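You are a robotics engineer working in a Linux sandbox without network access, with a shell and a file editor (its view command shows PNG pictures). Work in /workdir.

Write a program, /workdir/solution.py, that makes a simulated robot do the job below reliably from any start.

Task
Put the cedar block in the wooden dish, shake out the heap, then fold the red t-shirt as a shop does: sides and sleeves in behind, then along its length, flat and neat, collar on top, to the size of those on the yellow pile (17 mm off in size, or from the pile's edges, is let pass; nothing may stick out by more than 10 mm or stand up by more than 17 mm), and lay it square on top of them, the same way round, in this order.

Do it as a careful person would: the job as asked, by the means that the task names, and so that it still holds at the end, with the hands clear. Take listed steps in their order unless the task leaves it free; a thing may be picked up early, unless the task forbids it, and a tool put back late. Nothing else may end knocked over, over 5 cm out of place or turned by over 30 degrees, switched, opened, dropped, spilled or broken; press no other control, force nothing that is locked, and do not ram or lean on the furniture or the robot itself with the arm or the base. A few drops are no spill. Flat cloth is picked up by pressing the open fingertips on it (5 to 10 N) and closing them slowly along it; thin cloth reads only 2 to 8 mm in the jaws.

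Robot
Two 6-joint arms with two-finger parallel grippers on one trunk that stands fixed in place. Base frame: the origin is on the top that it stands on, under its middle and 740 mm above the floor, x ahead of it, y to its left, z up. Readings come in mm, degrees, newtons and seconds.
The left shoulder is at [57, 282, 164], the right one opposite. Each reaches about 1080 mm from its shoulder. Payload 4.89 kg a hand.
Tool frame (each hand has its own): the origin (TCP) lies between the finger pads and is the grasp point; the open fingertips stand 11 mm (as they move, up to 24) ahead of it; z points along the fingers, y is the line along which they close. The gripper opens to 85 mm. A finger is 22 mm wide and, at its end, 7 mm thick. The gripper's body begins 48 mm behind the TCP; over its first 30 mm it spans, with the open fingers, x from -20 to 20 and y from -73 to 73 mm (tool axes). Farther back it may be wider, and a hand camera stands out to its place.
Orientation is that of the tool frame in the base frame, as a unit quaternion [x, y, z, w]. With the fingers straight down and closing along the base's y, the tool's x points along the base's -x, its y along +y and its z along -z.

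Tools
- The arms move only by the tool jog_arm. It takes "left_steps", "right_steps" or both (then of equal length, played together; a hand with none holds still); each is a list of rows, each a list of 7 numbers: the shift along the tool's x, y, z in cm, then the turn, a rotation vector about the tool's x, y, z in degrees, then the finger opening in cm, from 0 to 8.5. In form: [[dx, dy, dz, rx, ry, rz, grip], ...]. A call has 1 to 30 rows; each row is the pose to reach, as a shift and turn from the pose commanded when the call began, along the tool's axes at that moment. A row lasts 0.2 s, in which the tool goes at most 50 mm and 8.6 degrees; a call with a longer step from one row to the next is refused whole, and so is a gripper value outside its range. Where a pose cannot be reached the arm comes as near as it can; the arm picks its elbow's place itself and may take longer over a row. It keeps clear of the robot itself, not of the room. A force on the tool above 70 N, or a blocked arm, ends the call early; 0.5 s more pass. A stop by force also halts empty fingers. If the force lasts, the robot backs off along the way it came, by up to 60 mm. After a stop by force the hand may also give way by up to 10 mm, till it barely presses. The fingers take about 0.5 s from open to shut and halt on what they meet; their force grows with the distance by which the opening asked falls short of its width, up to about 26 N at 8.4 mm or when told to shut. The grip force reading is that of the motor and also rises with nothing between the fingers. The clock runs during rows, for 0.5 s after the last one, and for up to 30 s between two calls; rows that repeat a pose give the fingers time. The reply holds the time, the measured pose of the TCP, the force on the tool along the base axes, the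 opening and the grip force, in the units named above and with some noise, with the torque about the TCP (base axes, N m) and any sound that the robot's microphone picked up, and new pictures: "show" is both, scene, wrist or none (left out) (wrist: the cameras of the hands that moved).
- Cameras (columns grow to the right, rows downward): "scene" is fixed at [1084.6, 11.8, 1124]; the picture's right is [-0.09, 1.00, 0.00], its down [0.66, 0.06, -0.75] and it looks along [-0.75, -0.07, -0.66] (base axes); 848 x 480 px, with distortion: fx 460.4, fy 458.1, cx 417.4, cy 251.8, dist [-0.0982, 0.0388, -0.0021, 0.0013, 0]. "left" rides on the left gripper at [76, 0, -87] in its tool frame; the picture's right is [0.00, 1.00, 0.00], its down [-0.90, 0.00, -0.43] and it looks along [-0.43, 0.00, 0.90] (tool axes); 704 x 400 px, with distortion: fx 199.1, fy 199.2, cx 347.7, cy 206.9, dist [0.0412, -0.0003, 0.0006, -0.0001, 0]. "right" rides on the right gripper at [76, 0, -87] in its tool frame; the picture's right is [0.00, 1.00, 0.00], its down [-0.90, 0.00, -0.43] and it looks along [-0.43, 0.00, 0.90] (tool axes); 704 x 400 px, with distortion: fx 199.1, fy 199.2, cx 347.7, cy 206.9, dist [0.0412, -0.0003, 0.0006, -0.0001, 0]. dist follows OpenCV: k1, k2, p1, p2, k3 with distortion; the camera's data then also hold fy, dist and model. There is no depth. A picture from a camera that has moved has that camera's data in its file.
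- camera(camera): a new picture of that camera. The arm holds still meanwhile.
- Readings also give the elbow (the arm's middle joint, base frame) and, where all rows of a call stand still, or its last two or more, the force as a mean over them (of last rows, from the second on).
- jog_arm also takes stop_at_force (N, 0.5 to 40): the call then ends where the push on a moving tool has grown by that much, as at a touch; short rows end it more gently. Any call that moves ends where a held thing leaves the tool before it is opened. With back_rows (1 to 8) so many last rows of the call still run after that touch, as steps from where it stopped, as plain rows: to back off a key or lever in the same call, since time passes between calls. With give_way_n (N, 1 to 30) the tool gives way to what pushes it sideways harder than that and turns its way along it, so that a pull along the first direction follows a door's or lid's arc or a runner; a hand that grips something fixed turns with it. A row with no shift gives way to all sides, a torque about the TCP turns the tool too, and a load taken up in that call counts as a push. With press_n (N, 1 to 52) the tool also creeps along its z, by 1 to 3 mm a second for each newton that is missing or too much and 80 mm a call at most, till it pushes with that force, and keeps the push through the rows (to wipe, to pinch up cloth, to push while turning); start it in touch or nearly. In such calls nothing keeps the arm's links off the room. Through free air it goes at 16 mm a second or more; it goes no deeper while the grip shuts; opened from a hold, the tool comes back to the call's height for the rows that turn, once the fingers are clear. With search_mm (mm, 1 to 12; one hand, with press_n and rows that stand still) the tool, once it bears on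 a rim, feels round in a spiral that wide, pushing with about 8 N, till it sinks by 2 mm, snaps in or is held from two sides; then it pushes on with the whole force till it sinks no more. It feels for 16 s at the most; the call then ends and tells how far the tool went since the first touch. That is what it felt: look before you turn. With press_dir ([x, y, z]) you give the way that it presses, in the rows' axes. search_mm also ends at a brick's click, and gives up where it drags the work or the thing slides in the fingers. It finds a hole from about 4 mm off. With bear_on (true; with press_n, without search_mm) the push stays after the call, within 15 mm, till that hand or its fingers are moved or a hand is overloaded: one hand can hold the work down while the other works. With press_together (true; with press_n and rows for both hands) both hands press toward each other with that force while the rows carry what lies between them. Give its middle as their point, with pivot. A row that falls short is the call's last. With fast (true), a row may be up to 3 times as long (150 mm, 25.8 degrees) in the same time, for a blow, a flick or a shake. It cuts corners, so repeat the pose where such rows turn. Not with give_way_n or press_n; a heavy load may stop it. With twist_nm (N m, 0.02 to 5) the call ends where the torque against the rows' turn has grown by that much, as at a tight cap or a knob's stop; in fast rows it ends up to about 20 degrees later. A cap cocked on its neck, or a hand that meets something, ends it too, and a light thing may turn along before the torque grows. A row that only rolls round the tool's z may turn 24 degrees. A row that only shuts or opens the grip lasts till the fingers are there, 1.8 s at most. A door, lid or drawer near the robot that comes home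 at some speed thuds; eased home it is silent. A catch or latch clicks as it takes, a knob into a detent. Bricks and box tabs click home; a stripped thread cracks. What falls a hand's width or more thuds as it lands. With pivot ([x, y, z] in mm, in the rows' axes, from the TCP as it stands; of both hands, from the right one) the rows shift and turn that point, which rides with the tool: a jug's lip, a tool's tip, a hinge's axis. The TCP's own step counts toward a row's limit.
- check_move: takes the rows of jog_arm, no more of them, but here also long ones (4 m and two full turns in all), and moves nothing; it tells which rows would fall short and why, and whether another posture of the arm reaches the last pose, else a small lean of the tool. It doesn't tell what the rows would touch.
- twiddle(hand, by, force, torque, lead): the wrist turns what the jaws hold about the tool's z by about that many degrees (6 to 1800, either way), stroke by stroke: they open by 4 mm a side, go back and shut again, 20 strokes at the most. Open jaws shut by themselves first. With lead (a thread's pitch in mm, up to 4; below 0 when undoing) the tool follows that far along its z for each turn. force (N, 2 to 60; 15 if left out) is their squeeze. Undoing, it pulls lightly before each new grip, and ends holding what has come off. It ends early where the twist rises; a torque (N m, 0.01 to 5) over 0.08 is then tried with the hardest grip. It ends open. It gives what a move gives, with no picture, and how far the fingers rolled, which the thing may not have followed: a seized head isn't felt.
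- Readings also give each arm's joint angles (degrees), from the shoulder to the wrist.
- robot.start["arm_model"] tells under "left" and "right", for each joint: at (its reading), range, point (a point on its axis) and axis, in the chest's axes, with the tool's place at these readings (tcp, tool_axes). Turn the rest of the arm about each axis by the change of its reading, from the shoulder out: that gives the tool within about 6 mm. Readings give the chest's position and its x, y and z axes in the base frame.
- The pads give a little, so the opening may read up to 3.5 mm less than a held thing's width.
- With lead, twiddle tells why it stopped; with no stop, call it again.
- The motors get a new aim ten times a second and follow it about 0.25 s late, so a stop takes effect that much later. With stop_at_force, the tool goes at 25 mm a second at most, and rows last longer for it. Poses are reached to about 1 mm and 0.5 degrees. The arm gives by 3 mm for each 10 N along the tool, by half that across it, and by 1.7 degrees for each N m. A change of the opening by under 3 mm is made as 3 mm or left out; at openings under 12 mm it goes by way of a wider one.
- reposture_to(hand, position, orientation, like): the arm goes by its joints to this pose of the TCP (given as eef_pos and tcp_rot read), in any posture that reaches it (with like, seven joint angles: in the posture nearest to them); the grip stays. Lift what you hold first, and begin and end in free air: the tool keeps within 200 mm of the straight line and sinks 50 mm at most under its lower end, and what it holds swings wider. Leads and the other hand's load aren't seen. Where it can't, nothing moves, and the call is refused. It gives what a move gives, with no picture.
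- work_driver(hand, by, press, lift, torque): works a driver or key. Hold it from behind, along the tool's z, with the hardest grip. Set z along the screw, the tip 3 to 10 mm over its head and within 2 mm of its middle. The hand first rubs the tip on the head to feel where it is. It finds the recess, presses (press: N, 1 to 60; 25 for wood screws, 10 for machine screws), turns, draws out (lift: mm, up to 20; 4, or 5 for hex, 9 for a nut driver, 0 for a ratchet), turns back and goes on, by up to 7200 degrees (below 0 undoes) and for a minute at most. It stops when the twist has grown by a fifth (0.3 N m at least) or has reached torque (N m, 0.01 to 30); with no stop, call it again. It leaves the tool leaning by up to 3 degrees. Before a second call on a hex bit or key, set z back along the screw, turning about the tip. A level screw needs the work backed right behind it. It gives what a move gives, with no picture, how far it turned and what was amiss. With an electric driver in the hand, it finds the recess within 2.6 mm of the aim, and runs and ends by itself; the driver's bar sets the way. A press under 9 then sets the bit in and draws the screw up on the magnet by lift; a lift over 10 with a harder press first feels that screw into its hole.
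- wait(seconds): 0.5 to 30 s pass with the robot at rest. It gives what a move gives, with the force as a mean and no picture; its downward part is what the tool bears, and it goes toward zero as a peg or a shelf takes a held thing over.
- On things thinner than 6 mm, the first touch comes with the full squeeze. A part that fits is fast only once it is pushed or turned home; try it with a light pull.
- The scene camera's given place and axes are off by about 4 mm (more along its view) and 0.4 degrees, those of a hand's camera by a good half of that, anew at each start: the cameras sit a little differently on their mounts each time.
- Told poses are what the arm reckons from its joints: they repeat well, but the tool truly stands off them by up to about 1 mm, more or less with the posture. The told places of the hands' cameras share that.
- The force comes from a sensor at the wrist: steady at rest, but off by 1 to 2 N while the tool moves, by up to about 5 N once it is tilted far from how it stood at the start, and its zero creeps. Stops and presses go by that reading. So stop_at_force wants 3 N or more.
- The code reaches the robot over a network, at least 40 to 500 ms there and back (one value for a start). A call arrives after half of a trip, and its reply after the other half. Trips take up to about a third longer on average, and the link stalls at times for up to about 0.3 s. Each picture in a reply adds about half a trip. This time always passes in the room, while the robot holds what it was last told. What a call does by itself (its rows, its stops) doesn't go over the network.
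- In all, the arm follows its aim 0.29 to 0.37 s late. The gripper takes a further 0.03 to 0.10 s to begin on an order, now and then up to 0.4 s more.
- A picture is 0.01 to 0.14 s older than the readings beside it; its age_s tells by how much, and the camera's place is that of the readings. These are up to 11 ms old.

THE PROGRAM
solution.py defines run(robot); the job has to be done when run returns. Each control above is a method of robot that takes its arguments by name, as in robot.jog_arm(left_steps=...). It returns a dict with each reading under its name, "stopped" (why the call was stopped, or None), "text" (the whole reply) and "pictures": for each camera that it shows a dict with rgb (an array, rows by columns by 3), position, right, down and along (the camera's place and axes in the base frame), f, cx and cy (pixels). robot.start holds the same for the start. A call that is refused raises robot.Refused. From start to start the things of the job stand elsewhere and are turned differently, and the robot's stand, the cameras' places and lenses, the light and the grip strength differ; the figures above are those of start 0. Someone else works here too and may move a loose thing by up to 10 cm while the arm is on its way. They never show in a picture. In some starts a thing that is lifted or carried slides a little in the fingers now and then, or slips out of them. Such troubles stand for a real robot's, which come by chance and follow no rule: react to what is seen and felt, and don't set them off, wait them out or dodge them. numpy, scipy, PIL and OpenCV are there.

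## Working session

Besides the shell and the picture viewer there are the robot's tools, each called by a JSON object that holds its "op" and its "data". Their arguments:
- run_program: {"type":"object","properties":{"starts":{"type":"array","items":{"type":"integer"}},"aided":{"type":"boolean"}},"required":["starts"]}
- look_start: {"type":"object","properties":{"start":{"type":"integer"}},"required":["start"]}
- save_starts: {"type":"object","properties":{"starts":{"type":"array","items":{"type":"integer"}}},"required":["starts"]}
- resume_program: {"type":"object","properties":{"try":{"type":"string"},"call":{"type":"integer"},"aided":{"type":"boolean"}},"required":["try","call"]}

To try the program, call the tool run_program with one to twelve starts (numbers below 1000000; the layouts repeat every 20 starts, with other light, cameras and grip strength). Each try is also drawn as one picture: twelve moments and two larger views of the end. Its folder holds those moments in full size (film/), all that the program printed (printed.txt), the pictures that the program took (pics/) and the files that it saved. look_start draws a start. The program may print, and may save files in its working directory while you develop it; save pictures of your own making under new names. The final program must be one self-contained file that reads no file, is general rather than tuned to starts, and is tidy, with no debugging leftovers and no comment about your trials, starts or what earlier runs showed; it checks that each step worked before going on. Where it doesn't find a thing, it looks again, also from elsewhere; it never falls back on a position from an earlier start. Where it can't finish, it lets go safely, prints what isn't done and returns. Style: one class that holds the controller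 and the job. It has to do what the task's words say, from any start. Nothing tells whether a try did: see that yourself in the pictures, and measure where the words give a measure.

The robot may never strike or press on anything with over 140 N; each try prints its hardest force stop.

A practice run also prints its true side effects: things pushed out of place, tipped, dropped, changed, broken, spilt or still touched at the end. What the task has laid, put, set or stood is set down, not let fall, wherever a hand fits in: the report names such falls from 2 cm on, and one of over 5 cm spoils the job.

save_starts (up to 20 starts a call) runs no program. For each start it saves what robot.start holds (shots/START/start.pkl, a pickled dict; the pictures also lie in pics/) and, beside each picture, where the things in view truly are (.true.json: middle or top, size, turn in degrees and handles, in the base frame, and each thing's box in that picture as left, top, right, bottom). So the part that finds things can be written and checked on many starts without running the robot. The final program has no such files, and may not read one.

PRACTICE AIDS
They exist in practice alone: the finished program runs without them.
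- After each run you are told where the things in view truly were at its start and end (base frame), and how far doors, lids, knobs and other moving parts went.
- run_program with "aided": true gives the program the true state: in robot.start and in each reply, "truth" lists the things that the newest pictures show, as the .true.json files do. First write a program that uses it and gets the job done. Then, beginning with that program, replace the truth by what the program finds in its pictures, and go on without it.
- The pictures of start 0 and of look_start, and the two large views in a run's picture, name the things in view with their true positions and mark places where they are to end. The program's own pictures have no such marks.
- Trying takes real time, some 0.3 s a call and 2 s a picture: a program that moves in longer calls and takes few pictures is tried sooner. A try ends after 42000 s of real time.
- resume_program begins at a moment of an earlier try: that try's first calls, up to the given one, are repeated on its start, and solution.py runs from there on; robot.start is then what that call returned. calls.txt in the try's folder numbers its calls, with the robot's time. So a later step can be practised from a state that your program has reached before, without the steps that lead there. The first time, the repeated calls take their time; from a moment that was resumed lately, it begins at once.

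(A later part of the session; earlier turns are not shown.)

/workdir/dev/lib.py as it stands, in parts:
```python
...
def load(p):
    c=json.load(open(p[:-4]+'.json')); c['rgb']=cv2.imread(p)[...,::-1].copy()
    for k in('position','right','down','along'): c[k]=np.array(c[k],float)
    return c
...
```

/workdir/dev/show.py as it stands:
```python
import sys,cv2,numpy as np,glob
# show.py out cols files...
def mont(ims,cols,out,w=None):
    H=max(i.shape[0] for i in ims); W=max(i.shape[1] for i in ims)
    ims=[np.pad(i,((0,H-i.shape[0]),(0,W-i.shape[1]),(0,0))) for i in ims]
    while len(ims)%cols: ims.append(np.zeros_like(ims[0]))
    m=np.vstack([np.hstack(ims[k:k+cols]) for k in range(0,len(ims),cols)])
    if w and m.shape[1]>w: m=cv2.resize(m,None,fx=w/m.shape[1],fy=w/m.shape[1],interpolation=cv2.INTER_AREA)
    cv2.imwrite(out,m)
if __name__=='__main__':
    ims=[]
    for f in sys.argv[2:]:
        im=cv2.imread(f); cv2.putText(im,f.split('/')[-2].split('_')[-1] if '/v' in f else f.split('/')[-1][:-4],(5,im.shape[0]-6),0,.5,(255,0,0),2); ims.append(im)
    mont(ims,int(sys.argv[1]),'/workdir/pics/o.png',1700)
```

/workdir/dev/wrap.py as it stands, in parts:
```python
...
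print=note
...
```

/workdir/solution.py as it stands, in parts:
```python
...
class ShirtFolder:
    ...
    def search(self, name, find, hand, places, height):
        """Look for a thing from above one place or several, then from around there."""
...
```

```bash
cd /workdir; cat dev/exp/lab.py; cat dev/base.py; cat dev/exp/all.py dev/exp/twice.py; cat dev/build.py
```

```text
STATES={'8:70':((381,-99),101.5,(450,224),150,(479,-528),179),'0:70':((372,-74),103.3,(471,262),170,(442,-495),175),'1:92':((416,-176),90.6,(417,155),185,(473,-518),161)}
def setup(J,key,work=None,edge=624.):
    w,a,p,pa,d,da=STATES[key]; J.edge=edge; J.pile=mkbox(p,float(pa),PILE_SIZE); J.dish=mkbox(d,da,DISH_SIZE); J.work=frame(vec(*w),a) if work is None else frame(vec(*work[:2]),work[2]); DEV.step='fold'
def ft(J): return ' '.join('%s o=%.1f z%.1f F%s'%(h[0],J.opening(h),J.measured(h)[2],_r(np.array(J.reply[h+'_ft_force']),1)) for h in HANDS)
PROBE=set()
def probe(J,name):
    if DEV.step in PROBE:
        dev_save('p'+name,np.vstack([np.asarray(J.picture(h)['rgb'])[150:400,190:510,::-1] for h in HANDS])); note('  ',name,ft(J))
def fold_over(J,feet,targets,bite,land,tilt=0,over=(0,0),sweep=(34,34),rise=(0,0),high=28,op=20,step=30,n=15,arc=.375,p=0):
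    way=unit((targets-feet).sum(0)); places,choices=feet-way*bite/2,[]
    for order in([0,1],[1,0]):
        twist=wrap(2*(bearing(way)+90-line_of(places[order])))/2
        stance,cost=J.stance_for(places[order],(twist,),bite+4,floor=0)
        cost+=best_stances(targets[order][None],8,J.edge,(twist,),(0,22,-22,44,-44))[1][0]; choices.append((cost,stance,order))
    _,stance,order=min(choices,key=lambda c:c[0])
    for g in stance.values(): g[4:6]-=way*tilt; g[2]-=.3*tilt
    J.pinch(stance,way); probe(J,'pinch'); arcs={}
    for h,k in zip(HANDS,order):
        s=J.at[h]; chord=targets[k]-s[:2]+way*over[k]
        arcs[h]=[pose(s[:2]+chord*(1-np.cos(np.pi*f))/2-way*over[k]*max(f-.7,0)/.3,max(arc*length(chord),high)*(np.sin(np.pi*f) if not p else 1-abs(np.cos(np.pi*f))**p)+land[k]*f**.5,s[3],0,s[4:6]*(1-f)) for f in[*np.linspace(0,1,n)[1:],1]]
    note('arc leans',{h:_r(q[::2,4:6]) for h,q in J.plan(arcs,step)[0].items() if abs(q[:,4:6]).max()>6})
    if 'top' in PROBE:
        J.move({h:a[:9] for h,a in arcs.items()},30); probe(J,'top'); J.move({h:a[9:] for h,a in arcs.items()},30)
    else: J.move(arcs,step,**({'fast':True} if step>50 else {}))
    J.check_grip(); probe(J,'land'); note('release',ft(J),[_r(J.at[h][:6]) for h in HANDS])
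    rows={h:[changed(J.at[h],0,way*4,op),changed(J.at[h],0,way*8,op)]+[changed(J.at[h],rise[k]*f,way*(8+f*(sweep[k]-8)),op) for f in(.33,.66,1)]+[changed(J.at[h],50,way*(sweep[k]+10),op)] for h,k in zip(HANDS,order)}
    if DEV.step in PROBE:
        for n,a,b in(('open',0,2),('swept',2,5),('up',5,6)): J.move({h:r[a:b] for h,r in rows.items()},30); probe(J,n)
    else: J.move(rows,30)
    J.holding=()
def second_side(J,work,W=(176,186),hembite=29,up=0,**k):
    DEV.step='side'; points=in_box(work,work.outline); fold=work.size[1]/2
    hem=np.median([span(work,0,fold-v)[0] for v in range(30,210,15)]); side=np.median([span(work,1,hem+u)[0] for u in range(15,65,8)])
    cuff=points[(points@vec(.1,-1)).argmax()]; feet=np.array([(hem+16,side+hembite),cuff+(0,32)])
    targets=feet*FLIP+2*np.outer(fold-vec(*W),(0,1))+((0,0),(up,0)); J.work=frame(from_box(work,(0,fold-91)),work.angle); note('side feet',_r(feet),_r(targets),W,hembite,k)
    fold_over(J,from_box(work,feet),from_box(work,targets),28,**k)
def collar_down(J,work,half=70,bite=27,L=228,**k):
    DEV.step='collar'; low,high=(np.median([span(work,1,u).mean() for u in st]) for st in((-190,-175,-150),(130,150,170)))
    fold=work.size[0]/2-L; feet=np.array([(span(work,0,high+v)[1]-bite,high+v) for v in(half,-half)])
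    targets=feet*-FLIP+(2*fold,low-high); J.work=frame(from_box(work,(fold-L/2-15,0)),work.angle); note('collar feet',_r(feet),_r(targets),k)
    fold_over(J,from_box(work,feet),from_box(work,targets),bite+1,**k)
def stereo(J):
    for d in((-45,-50),(-45,50),(25,50),(25,-50)): J.look('left',J.pile.middle+d,175)
def pat(J,pts,z=56,op=60):
    g=frame(J.pile.middle,J.pile.angle+180)
    for p in pts:
        s=pose(from_box(g,p),z,wrap(g.angle),op); J.travel({'left':changed(s,40)}); J.move({'left':[s,s,s,changed(s,40)]},20); note('pat',ft(J))
def stereo(J):
    for d in((-75,-50),(-75,50),(-10,50),(-10,-50)): J.look('left',J.pile.middle+d,175)
def pat(J,pts,z=54,op=24):
    g=frame(J.pile.middle,J.pile.angle+180); S=[pose(from_box(g,p),z,wrap(g.angle),op) for p in pts]
    J.travel({'left':changed(S[0],32)}); J.move({'left':[changed(s,r) for s in S for r in(32,8,0,0,32)]},40); note('pat',ft(J))
import time
import numpy as np, cv2
from scipy.spatial.transform import Rotation as Rot, Slerp

HANDS=('left','right')
def down(yaw=0.,pitch=0.,roll=0.):
    """yaw about base z; pitch>0 leans the fingers toward the camera's side (camera looks straight down at 25)."""
    return Rot.from_euler('z',yaw,degrees=True)*Rot.from_euler('y',180+pitch,degrees=True)*Rot.from_euler('x',roll,degrees=True)
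def A(*a): return np.array(a,float)

LIM=np.array([[-170,170],[-95,112],[2,164],[-66,273],[-170,170],[-175,175]])
def ik(h,p,R):
    """joint angles and (points, radii) of the arm; None when out of reach"""
    m=A(1,-1 if h=='left' else 1,1); M=R.as_matrix(); z=M[:,2]*m; x=M[:,0]*m
    W=np.array(p)*m-242*z; B=A(60,-420,164); v=W-B; r=np.hypot(v[0],v[1])
    if r<140: return None
    j1=np.arctan2(v[1],v[0])-np.arcsin(134/r); d=A(np.cos(j1),np.sin(j1),0); n=A(-d[1],d[0],0)
    a=np.cross(z,n); sn=np.linalg.norm(a); a/=sn; j6=np.arctan2(sn,z@n)
    w=W-100*a-B; u,t=w@d,w[2]; c=(u*u+t*t-425**2-392**2)/(2*425*392)
    if abs(c)>1: return None
    j4=np.arccos(c); j2=np.arctan2(u,t)-np.arctan2(392*np.sin(j4),425+392*c)
    j5=j2+j4+np.arctan2(a[2],a@d); j7=np.arctan2(np.cross(-x,a)@(-z),-x@a)
    E=B+425*(np.sin(j2)*d+A(0,0,np.cos(j2))); W1=B+u*d+A(0,0,t)
    return np.degrees([j1,j2,j4,j5,j6,j7]),dict(elbow=E*m,elbow_in=(E+138*n)*m,w1=W1*m,w2=(W-100*a)*m,w3=W*m,tcp=np.array(p),cam=np.array(p)+M@[76,0,-87])
def clearance(h,p,R):
    k=ik(h,p,R)
    if k is None: return -999,'reach'
    q,P=k; out=[(min((q-LIM[:,0]).min(),(LIM[:,1]-q).min())*5,'joint')]
    pts=[(P['elbow'],78),(P['elbow_in'],70),(P['w1'],60),(P['w2'],55),(P['w3'],55),(P['cam'],30)]+[(P['elbow']+f*(P['w1']-P['elbow']),45) for f in(.25,.5,.75)]+[(P['w3']+f*(P['tcp']-P['w3']),50) for f in(.3,.55,.75)]
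    for c,r in pts:
        out.append((np.hypot(max(c[0]+65,0),max(485-c[1],0))-r,'wall'))
        out.append((np.hypot(max(c[0]-70,0),max(c[1]+540,0))-r,'pillar'))
        out.append((np.hypot(c[0]+7+.165*c[2],c[1])-22-r,'pole'))
    for c,r in pts[:5]: out.append((c[2]-r,'table'))
    return min(out)
def leaned(h,p,R,deg):
    if not deg: return R
    az=np.arctan2(p[1]-(420 if h=='left' else -420),p[0]-60)+np.radians(25 if h=='left' else -25)
    return Rot.from_rotvec(np.radians(deg)*A(-np.sin(az),np.cos(az),0))*R
def need(h,p,R,room=12):
    for l in [0]+[x*sg for x in range(2,50,2) for sg in (1,-1)]:
        if clearance(h,p,leaned(h,p,R,l))[0]>=room: return l
    return 0
_f=open('log.txt','w') if __name__!='base' else None
def note(*a): print(*a,file=_f,flush=True)
class Base:
    def __init__(s,robot):
        s.robot=robot; s.last=robot.start; s.cmd={}; s.grip={}; s.t0=time.time()
        for h in HANDS:
            s.sync(h); s.grip[h]=85. if s.last[h+'_opening']>80 else (0. if s.last[h+'_finger_force']>8 else s.last[h+'_opening'])
    def sync(s,h):
        s.cmd[h]=(np.array(s.last[h+'_eef_pos'],float),Rot.from_quat(s.last[h+'_tcp_rot']))
    def pos(s,h): return np.array(s.last[h+'_eef_pos'],float)
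    def log(s,m=''):
        r=s.last
        note(f"[t={r['time_s']:.1f}] {m} {'STOP' if r['stopped'] else ''}",*[f"| {h[0]} {np.round(r[h+'_eef_pos']).astype(int).tolist()} F{np.round(r[h+'_ft_force'],1).tolist()} o={r[h+'_opening']} g={r[h+'_finger_force']}" for h in HANDS])
    def play(s,paths,**kw):
        n=max(len(p) for p in paths.values())
        paths={h:list(p)+[p[-1]]*(n-len(p)) for h,p in paths.items()}
        for h,p in paths.items():
            w=min(clearance(h,q,R)+(i,) for i,(q,R,g) in enumerate(p))
            if w[0]<0: raise RuntimeError(f'unsafe {h} {w} {p[w[2]][0]}')
        chunks=-(-n//30); size=-(-n//chunks)
        for i in range(0,n,size):
            a={}
            for h,p in paths.items():
                p0,R0=s.cmd[h]
                a[h+'_steps']=[[*(R0.inv().apply(q-p0)/10),*(R0.inv()*R).as_rotvec(degrees=True),g/10] for q,R,g in p[i:i+size]]
                a[h+'_steps']=[[float(v) for v in r] for r in a[h+'_steps']]
            s.last=s.robot.jog_arm(**a,**kw)
            for l in s.last['text'].split('\n'):
                if not l.startswith(('time_s','left_','right_','chest','left joints','right joints','picture','stops so','hardest')) and l.strip(): note('  TEXT',l[:300])
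            for h,p in paths.items():
                q,R,g=p[min(i+size,n)-1]; s.cmd[h]=(np.array(q,float),R); s.grip[h]=g
                if s.last['stopped'] or 'press_n' in kw or np.linalg.norm(s.pos(h)-q)>8: s.sync(h)
            if s.last['stopped']:
                return False
        return True
    def go(s,step=45.,fast=False,hold=0,turn=8.,**kw):
        """go(left=[(p,R,g),...], right=...) ; None keeps."""
        legs={h:kw.pop(h) for h in HANDS if h in kw}
        legs={h:(w if isinstance(w,list) else [w]) for h,w in legs.items()}
        m=max(len(w) for w in legs.values())
        cur={h:(*s.cmd[h],s.grip[h]) for h in legs}; paths={h:[] for h in legs}
        for k in range(m):
            tg={}
            for h,w in legs.items():
                t=tuple(w[k]) if k<len(w) else ()
                t=t+(None,)*(3-len(t))
                p=np.array(t[0],float) if t[0] is not None else cur[h][0]
                R=t[1] if t[1] is not None else cur[h][1]
                tg[h]=(p,leaned(h,p,R,need(h,p,R)),t[2] if t[2] is not None else cur[h][2])
            n=max(max(np.linalg.norm(tg[h][0]-cur[h][0])/step,np.degrees((cur[h][1].inv()*tg[h][1]).magnitude())/turn) for h in legs)
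            n=max(1,int(np.ceil(n-1e-6)))
            while True:
                seg={}; ok=True
                for h in legs:
                    rv=(cur[h][1].inv()*tg[h][1]).as_rotvec(); f=np.arange(n+1)/n
                    P=[cur[h][0]+x*(tg[h][0]-cur[h][0]) for x in f]; Q=[cur[h][1]*Rot.from_rotvec(rv*x) for x in f]
                    L=[0]+[need(h,p,R,5) for p,R in zip(P[1:-1],Q[1:-1])]+[0]
                    Q=[leaned(h,p,R,l) for p,R,l in zip(P,Q,L)]
                    ok&=max(np.degrees((a.inv()*b).magnitude()) for a,b in zip(Q,Q[1:]))<max(8.5,turn+.1)
                    seg[h]=[(p,R,cur[h][2]+x*(tg[h][2]-cur[h][2])) for p,R,x in zip(P,Q,f)][1:]
                if ok: break
                n+=1+n//5
                if n>80: raise RuntimeError('no path %s'%tg)
            for h in legs: paths[h]+=seg[h]
            cur=tg
        for h in legs: paths[h]+=[paths[h][-1]]*hold
        if fast: kw['fast']=True
        return s.play(paths,**kw)
    def snap(s,c):
        r=s.robot.camera(camera=c)
        if 'truth' in r:
            s.truth={t['name']:t for t in (r['truth']['things'] if isinstance(r['truth'],dict) else r['truth'])}
            t=s.truth.get('red t-shirt')
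            if t: note('   truth',{k:t[k] for k in t if k not in('box','name','corners')})
        return r['pictures'][c]
    def view(s,h,at,dist,yaw,pitch=25.4):
        """tool pose from which the camera looks at a point from that distance"""
        R=down(yaw,pitch); al=R.apply([-0.429,0,0.903]); cam=np.array(at,float)-al*dist
        return cam-R.apply([76,0,-87]),R
    def shirt(s,c='scene'):
        s.snap(c); t=s.truth['red t-shirt']
        return np.array(t['own_corners']+[t['neck'],t['centre']])
def ext(w):
    return 24-57*(1-np.sqrt(1-((w/2-5)/57)**2))

def pinch(s,pts,w=40,z=0,force=6):
    """pts: hand -> (xy, yaw)"""
    s.go(**{h:[(A(*p,max(z+70,min(s.cmd[h][0][2],200))),down(y),w),(A(*p,ext(w)+z+18),down(y))] for h,(p,y) in pts.items()})
    s.play({h:[(s.cmd[h][0],s.cmd[h][1],w)]*4 for h in pts},press_n=force); s.log('pressed')
    s.play({h:[(s.cmd[h][0],s.cmd[h][1],g) for g in np.linspace(w,0,6)] for h in pts},press_n=force); s.log('pinched')
def stretch(s,F=3,n=8,d=8):
    for k in range(n):
        l,r=s.cmd['left'][0],s.cmd['right'][0]; u=(l-r)/np.linalg.norm(l-r)
        f=(A(*s.last['right_ft_force'])-s.last['left_ft_force'])@u/2
        s.log('stretch %.0f %.1f'%(np.linalg.norm(l-r),f))
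        if f>F: break
        s.go(left=(l+u*d,),right=(r-u*d,))
def close(s,hands,w,n=4,to=0):
    paths={}
    for h in hands:
        p,R=s.cmd[h]; z=R.apply([0,0,1])
        paths[h]=[(p-z*(ext(g)-ext(w)),R,g) for g in np.linspace(w,to,n+1)[1:]]
    s.play(paths)
def tip(p,R,w): return np.array(p,float)-R.apply([0,0,ext(w)])
def dirv(a): return A(np.cos(np.radians(a)),np.sin(np.radians(a)),0)
def ang(v): return np.degrees(np.arctan2(v[1],v[0]))
def wrap(a): return (a+180)%360-180
def grab(s,pts,w=30,zt=0.5,above=60,n=3):
    """pts: hand -> (xyz, yaw); position-controlled pinch"""
    s.go(**{h:[(A(p[0],p[1],ext(w)+above),down(y),w)] for h,(p,y) in pts.items()})
    paths={}
    for h,(p,y) in pts.items():
        R=s.cmd[h][1]
        paths[h]=[(tip((p[0],p[1],z),R,w),R,w) for z in (above*.55,14,7,zt+2,zt,zt)]+[(tip((p[0],p[1],zt),R,g),R,g) for g in np.linspace(w,0,n+1)[1:]]
    s.play(paths); s.log('grab')
def T(p,z): return A(p[0],p[1],z+24)
def top(s,at,z=380):
    s.go(left=[(T(s.cmd['left'][0],130),),(A(520,330,300),down(0),85)],right=[(T(s.cmd['right'][0],130),),(A(at[0]+40,at[1],z),down(0,6),85)])
    return s.shirt('right')
def frame(K):
    o=(K[0]+K[1])/2; u=K[4]-o; u[2]=0; o[2]=0; u/=np.linalg.norm(u); return o,u,A(-u[1],u[0],0)
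class Stop(Exception): pass
DEV.rounds=0; LIMIT=SimpleNamespace(rounds=2,sim=600)
def _round(J):
    DEV.rounds+=1
    if DEV.rounds>LIMIT.rounds: raise Stop('restart')
def _time(J):
    if J.reply['time_s']>LIMIT.sim: raise Stop('time')
hook('fold_and_stack',before=_round); hook('see_shirt',before=_time)
def experiment(J): J.run()
class Stop(Exception): pass
def _time(J):
    if J.reply['time_s']>640: raise Stop('time')
hook('see_shirt',before=_time)
def experiment(J):
    J.run()
    if J.reply['time_s']<400:
        note('AGAIN'); J.do_shirt(); J.travel(PARKED)
import sys,glob
parts=[open(f).read() for f in sorted(glob.glob('/workdir/src/[a-y]_*.py'))]
if sys.argv[1]=='final': parts.append(open('/workdir/src/z_run.py').read())
else:
    parts+=['\n'+open('/workdir/dev/'+f).read() for f in('draw.py','wrap.py','exp/'+sys.argv[1]+'.py')]
    if len(sys.argv)>2: parts.append('def experiment(J):\n'+''.join('    '+l+'\n' for l in sys.argv[2].split('\n')))
open('/workdir/solution.py','w').write(''.join(parts)); compile(''.join(parts),'s','exec')
```

View /workdir/pics/o.png

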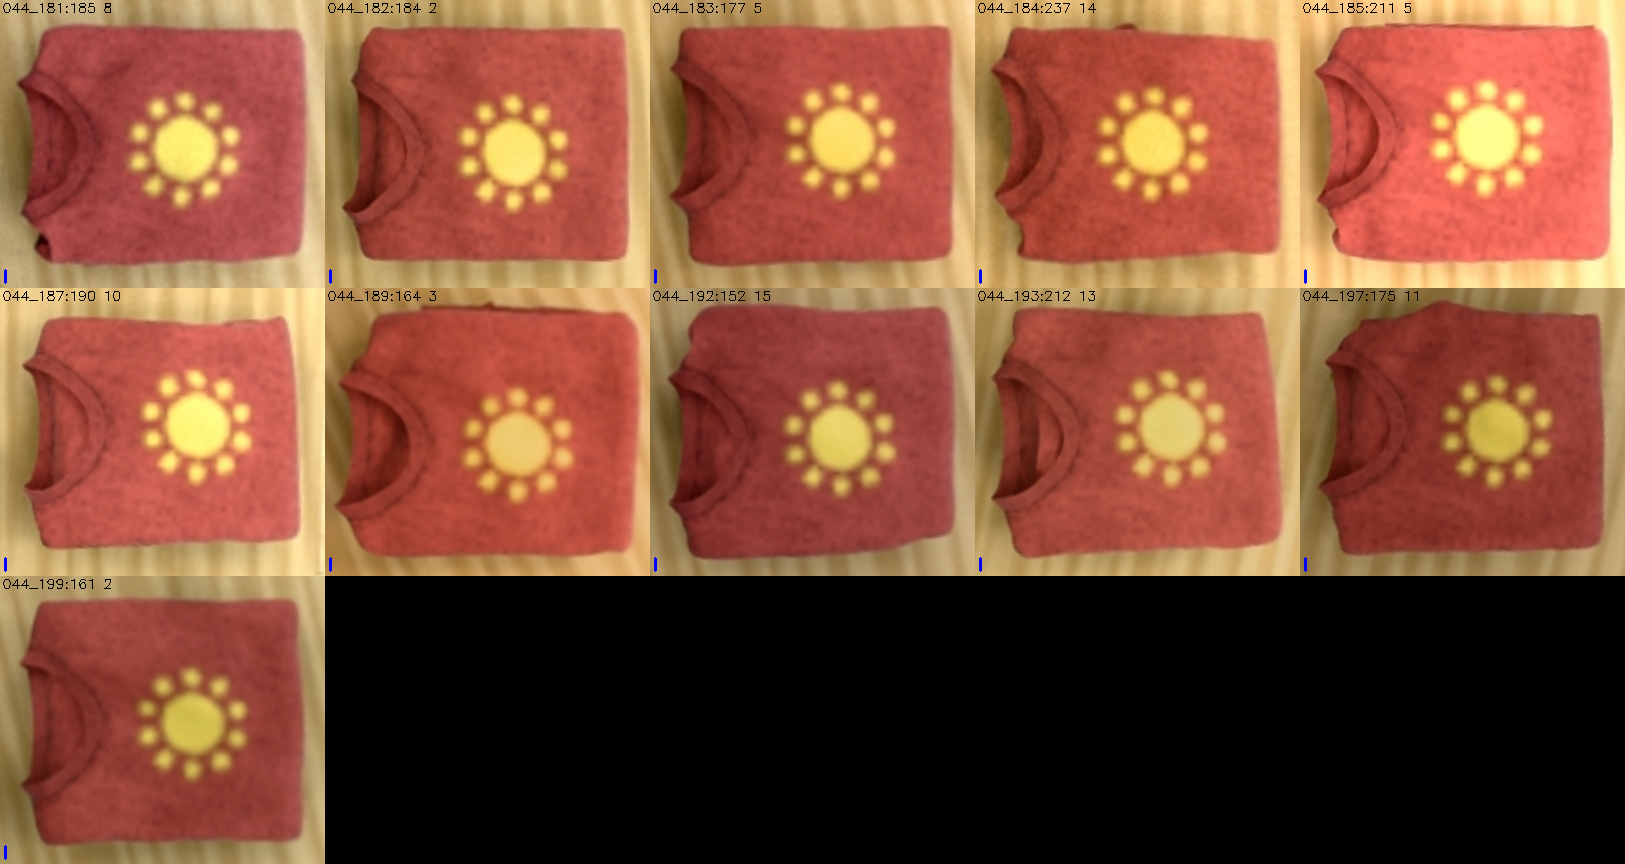

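```bash
cd /workdir; ls shots | head -3; python3 - <<'E'
import json,glob
f=sorted(glob.glob('/workdir/shots/0/pics/*scene*.true.json'))[0]
t=json.load(open(f)); t=t['things'] if isinstance(t,dict) else t
for x in t: print(x)
E
tail -5 runs/044_start187/log.txt; cat dev/res.sh; ls runs | grep -v "^0\(36\|38\|42\|43\|44\)"; nproc
```

```text
0
1
10
{'name': 'cedar block', 'centre': [489.0, 259.0, 51.0], 'size': [65.0, 35.0, 18.0], 'yaw': 94.0, 'tilt': 0, 'foot_top_z': [42.0, 60.0], 'box': [520, 411, 549, 427]}
{'name': 'wooden dish', 'top': [442.0, -495.0, 5.0], 'size': [100.0, 150.0], 'yaw': 85.0}
{'name': 'red t-shirt', 'centre': [159.0, 197.0, 31.0], 'corners': [[51.0, 221.0, 2.0], [198.0, 104.0, 7.0], [264.0, 186.0, 11.0], [159.0, 311.0, 3.0]], 'top_z': 106.0, 'own_corners': [[227.0, 200.0, 2.0], [169.0, 195.0, 2.0], [124.0, 295.0, 1.0], [214.0, 123.0, 1.0]], 'lies_open': 0.2, 'neck': [59.0, 205.0, 2.0], 'box': [471, 296, 537, 355]}
{'name': 'folded child t-shirt', 'centre': [471.0, 262.0, 31.0], 'size': [189.0, 229.0, 21.0], 'yaw': 80.0, 'tilt': 0, 'foot_top_z': [21.0, 42.0], 'box': [495, 377, 570, 464]}
{'name': 'folded child t-shirt', 'centre': [474.0, 265.0, 10.0], 'size': [189.0, 229.0, 21.0], 'yaw': 78.0, 'tilt': 0, 'foot_top_z': [0.0, 21.0], 'box': [495, 402, 570, 470]}
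172   448  5294 tapforce [-1, 2, 11]
178   454  5303 STEREO bump 76.0 [56, 60, 70, 72]
180   455  5306 work packet UP {'middle': [474, 174], 'angle': -2.2, 'size': [222, 179]} R [-92, -93, -92, -90, -89, -88, -91, -90] L [94, 91, 92, 91, 89, 88, 87, 88] ONPILE [-3, -3, 2, 0] off [0, 1] turn -2.2 {'lies_open': 0.27, 'top_z': 76, 'own_corners': [[396, 184, 52], [393, 208, 52], [446, 128, 67], [486, 125, 51]], 'neck': [373, 179, 44]}
188   468  5346 STEREO nudge 77.0 [56, 60, 70, 72]
190   470  5348 work packet UP {'middle': [474, 173], 'angle': -2.2, 'size': [221, 180]} R [-93, -92, -92, -89, -90, -87, -88, -89] L [93, 92, 93, 91, 88, 89, 86, 89] ONPILE [-3, -5, 2, 0] off [0, 0] turn -2.2 {'lies_open': 0.27, 'top_z': 77, 'own_corners': [[396, 184, 52], [393, 208, 52], [446, 127, 67], [486, 125, 51]], 'neck': [372, 179, 44]}
cd /workdir; date; d=runs/$(ls runs | tail -1); cut -c1-420 $d/log.txt | sed "s/'lies_open': [0-9.]*, //;s/, /,/g;s/'own_corners': //"; python3 dev/show.py 4 $d/v*.jpg
002_start0
003_start0
004_start0
005_start0
006_start0
006_start2
006_start5
007_start5
008_start5
009_start5
010_start5
011_start5
012_start5
013_start0
013_start1
013_start10
013_start13
013_start14
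013_start15
013_start18
013_start19
013_start3
013_start6
013_start7
013_start8
014_start10
014_start14
014_start16
014_start19
014_start2
014_start4
014_start6
014_start9
015_start0
015_start1
015_start10
015_start13
015_start14
015_start17
015_start19
015_start2
015_start4
015_start6
015_start8
015_start9
016_start0
016_start1
016_start2
016_start3
017_start2
018_start2
019_start2
020_start2
021_start2
022_start2
023_start2
024_start2
025_start2
026_start2
027_start2
028_start0
028_start1
028_start6
028_start8
029_start8
030_start8
031_start8
032_start8
033_start8
034_start8
035_start8
037_start8
039_start116
040_start116
041_start116
2
```

View /workdir/runs/044_start187/film.png

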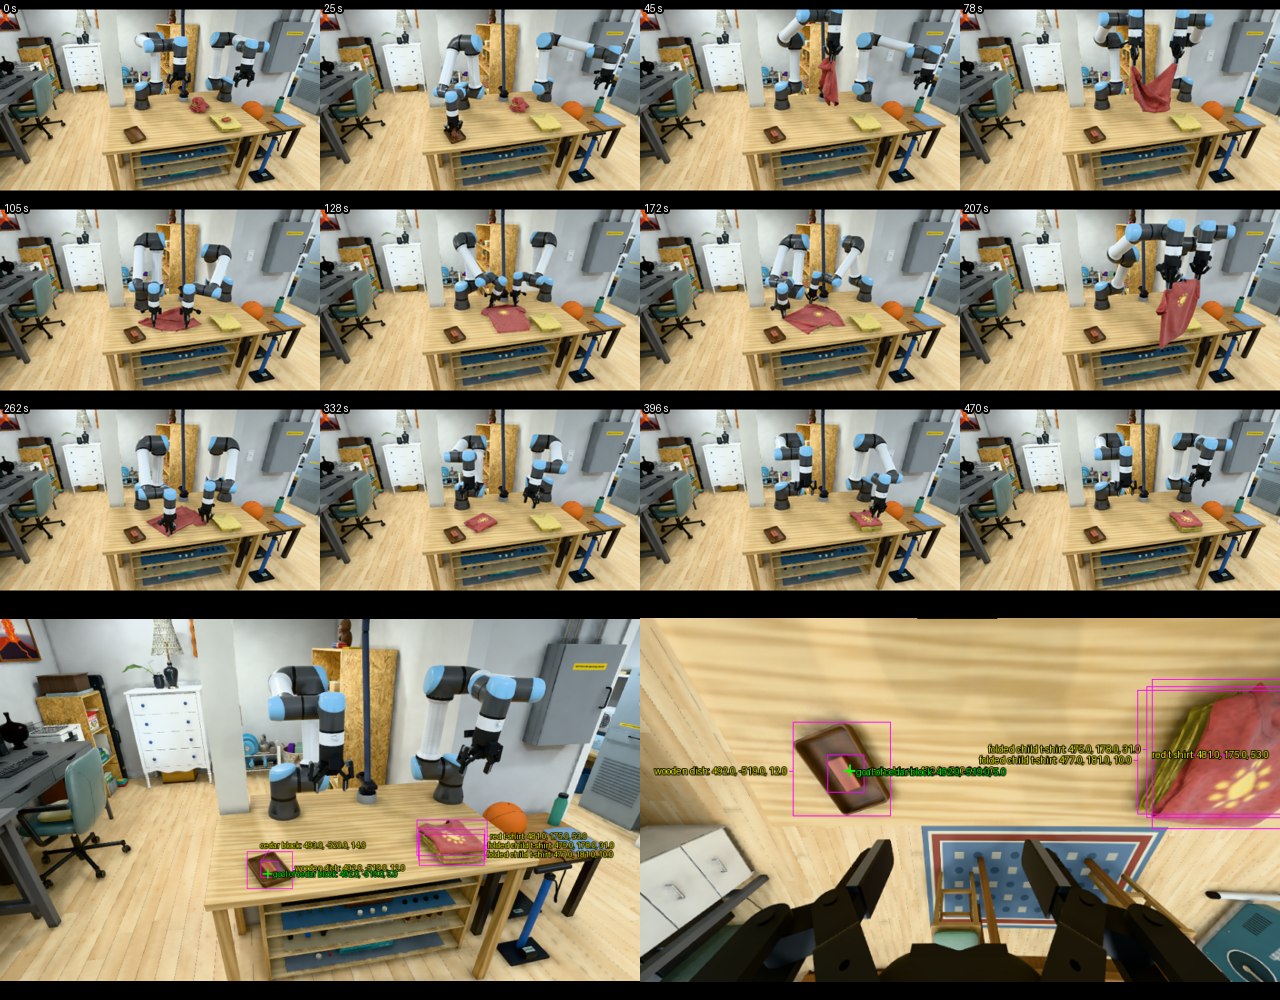

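```bash
cd /workdir; for r in 029 030 031 032 033 034 035 037 039 040 041; do d=$(ls -d runs/${r}_*|head -1); echo "## $r"; awk '/^def experiment/{s=""} {s=s"\n"$0} END{print s}' $d/solution.py | tail -n +3 | cut -c1-400; done
cat > dev/cuff.py <<'E'
import sys,re,glob,numpy as np
for r in sys.argv[1:]:
  for d in sorted(glob.glob(f'/workdir/runs/{r}_*')):
    out=[]; last=None
    for l in open(d+'/log.txt'):
        m=re.search(r"work (strip|packet|None).*?'middle': (\[.*?\]), 'angle': (\S+), 'size': (\[.*?\]).*'top_z': (\d+), 'own_corners': (\[\[.*?\]\])",l)
        if not m: continue
        st,mid,a,size,z,C=m.group(1),*map(eval,m.groups()[1:]); a=np.radians(a); R=np.array([[np.cos(a),np.sin(a)],[-np.sin(a),np.cos(a)]]); C=np.array(C); P=np.round((C[:,:2]-mid)@R.T).astype(int)
        if st=='strip' or last=='strip' or 'ONPILE' in l and last!='pile': out.append('%s z%d %s %s'%('pile' if 'ONPILE' in l else st,z,P[2],P[3]))
        last='pile' if 'ONPILE' in l else st
    print(d.split('/')[-1],' | '.join(out))
E
python3 dev/cuff.py 042 043 044
```

```text
## 029
    setup(J,'8:70'); PROBE.update(['side','collar'])
    second_side(J,J.see_work(),W=(170,186),hembite=22,land=(9,11))
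    collar_down(J,J.see_work(),land=(14,14),tilt=5)
    J.see_work()
## 030
    setup(J,'8:70',(352,-105,101.))
    collar_down(J,J.see_work(),land=(15,15),tilt=5,step=46)
    J.see_work()
## 031
    setup(J,'8:70',(352,-105,101.))
    collar_down(J,J.see_work(),land=(16,16),tilt=5,step=46,p=2,arc=.25)
    J.see_work()
## 032
    setup(J,'8:70',(352,-105,101.))
    collar_down(J,J.see_work(),half=76,land=(16,16),tilt=5,step=140,n=7,p=2,arc=.37)
    J.see_work()
## 033
    setup(J,'8:70',(377,-232,100.))
    J.stack(J.see_work()); J.see_work(); stereo(J)
    pat(J,[(92,0),(92,50),(92,-50),(40,0),(-10,0)]); J.see_work()
## 034
    setup(J,'8:70')
    second_side(J,J.see_work(),W=(170,188),hembite=22,up=12,land=(9,12),p=2,step=140,n=7)
    collar_down(J,J.see_work(),half=76,L=232,land=(16,16),tilt=5,step=140,n=7,p=2,arc=.37)
    J.stack(J.see_work()); J.see_work()
## 035
    setup(J,'8:70',(455,215,-28.))
    stereo(J)
    pat(J,[(u,v) for u in (-45,-15,15) for v in(-45,0,45)]); J.see_work(); stereo(J)
## 037
    setup(J,'8:70',(377,-232,100.))
    J.stack(J.see_work()); J.check_packet(13)
## 039
    setup(J); snap(J,'a'); pieces(J,ROUTE,26,2); J.release(OFF_FOLD,(1,0)); snap(J,'rel'); J.see_work()
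## 040
    setup(J); J.carry([np.r_[s,136] for s in ROUTE[:5]+[[400,300,115,89],[432,295,122,90],[468,292,102,90],[494,291,72,90],[508,291,53,90]]],20); J.release(OFF_FOLD,(1,0)); J.see_work(); snap(J,'end')
## 041
    setup(J); J.carry([np.r_[s,136] for s in ROUTE[:5]+[[400,300,118,89],[436,295,138,90],[474,292,112,90],[503,291,74,90],[511,291,62,90],[510,291,54,90]]],20); J.release(OFF_FOLD,(1,0)); w=J.see_work(); J.pat(w); J.see_work(); snap(J,'end')
042_start140 strip z26 [132 -73] [115  43] | packet z40 [-25 -68] [ 39 -30] | pile z81 [-27 -61] [ 33 -27]
042_start141 strip z36 [129 -71] [96 45] | packet z39 [-34 -58] [ 32 -53] | pile z79 [-28 -55] [ 30 -49]
042_start143 strip z26 [129 -72] [122  20] | packet z40 [-23 -72] [ -1 -45] | pile z75 [-27 -65] [-13 -50]
042_start145 strip z28 [132 -74] [124  38] | packet z37 [-24 -73] [-7  3] | pile z71 [-32 -65] [-18  -1]
042_start146 strip z32 [133 -71] [101  16] | strip z32 [132 -72] [99 16] | strip z32 [132 -71] [100  17] | strip z32 [132 -72] [99 16] | strip z32 [132 -73] [100  14] | strip z32 [133 -70] [100  17] | strip z32 [133 -73] [100  15] | strip z32 [132 -72] [99 16] | strip z32 [132 -72] [99 16]
042_start147 strip z40 [131 -60] [136   8] | packet z40 [-19 -51] [-11 -66] | pile z78 [-25 -46] [-20 -68]
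042_start149 strip z31 [136 -65] [122  20] | packet z41 [-35 -62] [ -4 -40] | pile z79 [-34 -58] [ -7 -37]
042_start150 
042_start153 strip z29 [134 -69] [118  39] | packet z41 [-32 -60] [ 10 -62] | pile z80 [-29 -57] [  7 -62]
042_start154 
042_start155 strip z28 [130 -61] [130  46] | packet z42 [-20 -59] [-17 -74] | pile z76 [-28 -63] [-33 -76]
042_start159 strip z32 [124 -68] [119  30] | packet z41 [-23 -61] [ 14 -46] | pile z78 [-23 -58] [  8 -43]
043_start154 strip z42 [125 -55] [110  43] | packet z41 [-24 -53] [-19  16] | pile z74 [-35 -51] [-36  12]
043_start160 strip z28 [120 -61] [118  35] | packet z41 [-21 -55] [-39 -41] | pile z79 [-21 -56] [-48 -45] | strip z25 [114 -65] [123  36] | packet z53 [-13 -63] [ 45 -14] | pile z81 [-16 -63] [ 42 -17]
043_start162 strip z28 [126 -65] [111  35] | packet z37 [-20 -57] [ -2 -64] | pile z77 [-36 -50] [-14 -82] | strip z33 [125 -50] [89 28] | packet z47 [-15 -44] [17  5] | pile z83 [-31 -44] [5 3]
043_start164 strip z31 [120 -66] [114  19] | packet z43 [-23 -66] [-14 -41] | pile z76 [-25 -62] [-24 -40] | strip z31 [147 -67] [120  15] | packet z36 [-34 -69] [-15 -39] | pile z75 [-31 -62] [-23 -36]
043_start166 strip z22 [131 -76] [125  43] | packet z34 [-25 -74] [-21 -20] | pile z72 [-27 -69] [-32 -12]
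043_start168 strip z30 [113 -64] [126  10] | packet z40 [  0 -49] [-15 -78] | pile z76 [  1 -47] [-13 -87]
043_start170 strip z29 [122 -73] [118  22] | packet z40 [ -3 -64] [ -8 -49] | pile z77 [-14 -60] [-19 -55]
043_start171 strip z30 [133 -55] [131  25] | packet z37 [  0 -46] [-42  11] | pile z76 [-11 -54] [-50  -1]
043_start173 strip z27 [135 -55] [105  35] | packet z36 [-39 -58] [-15 -46] | pile z77 [-31 -53] [-17 -45]
043_start176 strip z29 [147 -83] [116  -1] | packet z40 [-33 -79] [ -9 -36] | pile z74 [-30 -76] [-12 -30]
043_start177 strip z32 [120 -73] [127  21] | packet z40 [ -9 -67] [  3 -80] | pile z76 [-12 -60] [  4 -91]
043_start178 strip z30 [134 -67] [115  21] | packet z36 [-23 -64] [-38 -71] | pile z75 [-26 -62] [-44 -79]
044_start181 strip z34 [132 -55] [113  22] | strip z33 [134 -56] [112  20] | strip z35 [139 -53] [112  18] | packet z38 [-33 -57] [-10 -27] | pile z72 [-43 -46] [-24 -21]
044_start182 strip z44 [129 -66] [121  44] | strip z27 [129 -65] [116  44] | packet z43 [-23 -63] [-17  40] | pile z75 [-24 -60] [-22  43]
044_start183 strip z35 [133 -55] [116  34] | packet z36 [-36 -46] [ 28 -47] | pile z73 [-33 -43] [ 28 -47]
044_start184 strip z29 [137 -57] [127  28] | packet z40 [-40 -46] [-10 -94] | pile z77 [-38 -48] [-18 -95]
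044_start185 strip z23 [135 -58] [111  53] | strip z23 [135 -57] [109  51] | packet z38 [-26 -44] [ 14 -52] | pile z75 [-28 -43] [  9 -56]
044_start187 strip z26 [132 -57] [117  50] | strip z25 [132 -58] [116  49] | packet z43 [-24 -55] [ 17 -50] | pile z83 [-25 -49] [ 13 -51]
044_start189 strip z30 [135 -50] [119  38] | strip z27 [136 -53] [119  36] | packet z40 [-28 -49] [  5 -81] | pile z76 [-28 -45] [ -2 -91]
044_start192 strip z30 [136 -48] [120  26] | packet z41 [ 12 -19] [-14 -73] | pile z76 [ -4 -18] [-17 -75]
044_start193 strip z23 [131 -52] [124  49] | strip z23 [133 -52] [123  47] | packet z38 [-20 -46] [-16 -73] | pile z75 [-26 -46] [-26 -79]
044_start195 
044_start197 strip z35 [130 -53] [102  30] | packet z43 [-30 -50] [76 -7] | pile z79 [-34 -39] [71 -9]
044_start199 strip z28 [115 -49] [105  30] | packet z40 [-17 -53] [ 17 -59] | pile z75 [-20 -46] [ 15 -61]
```

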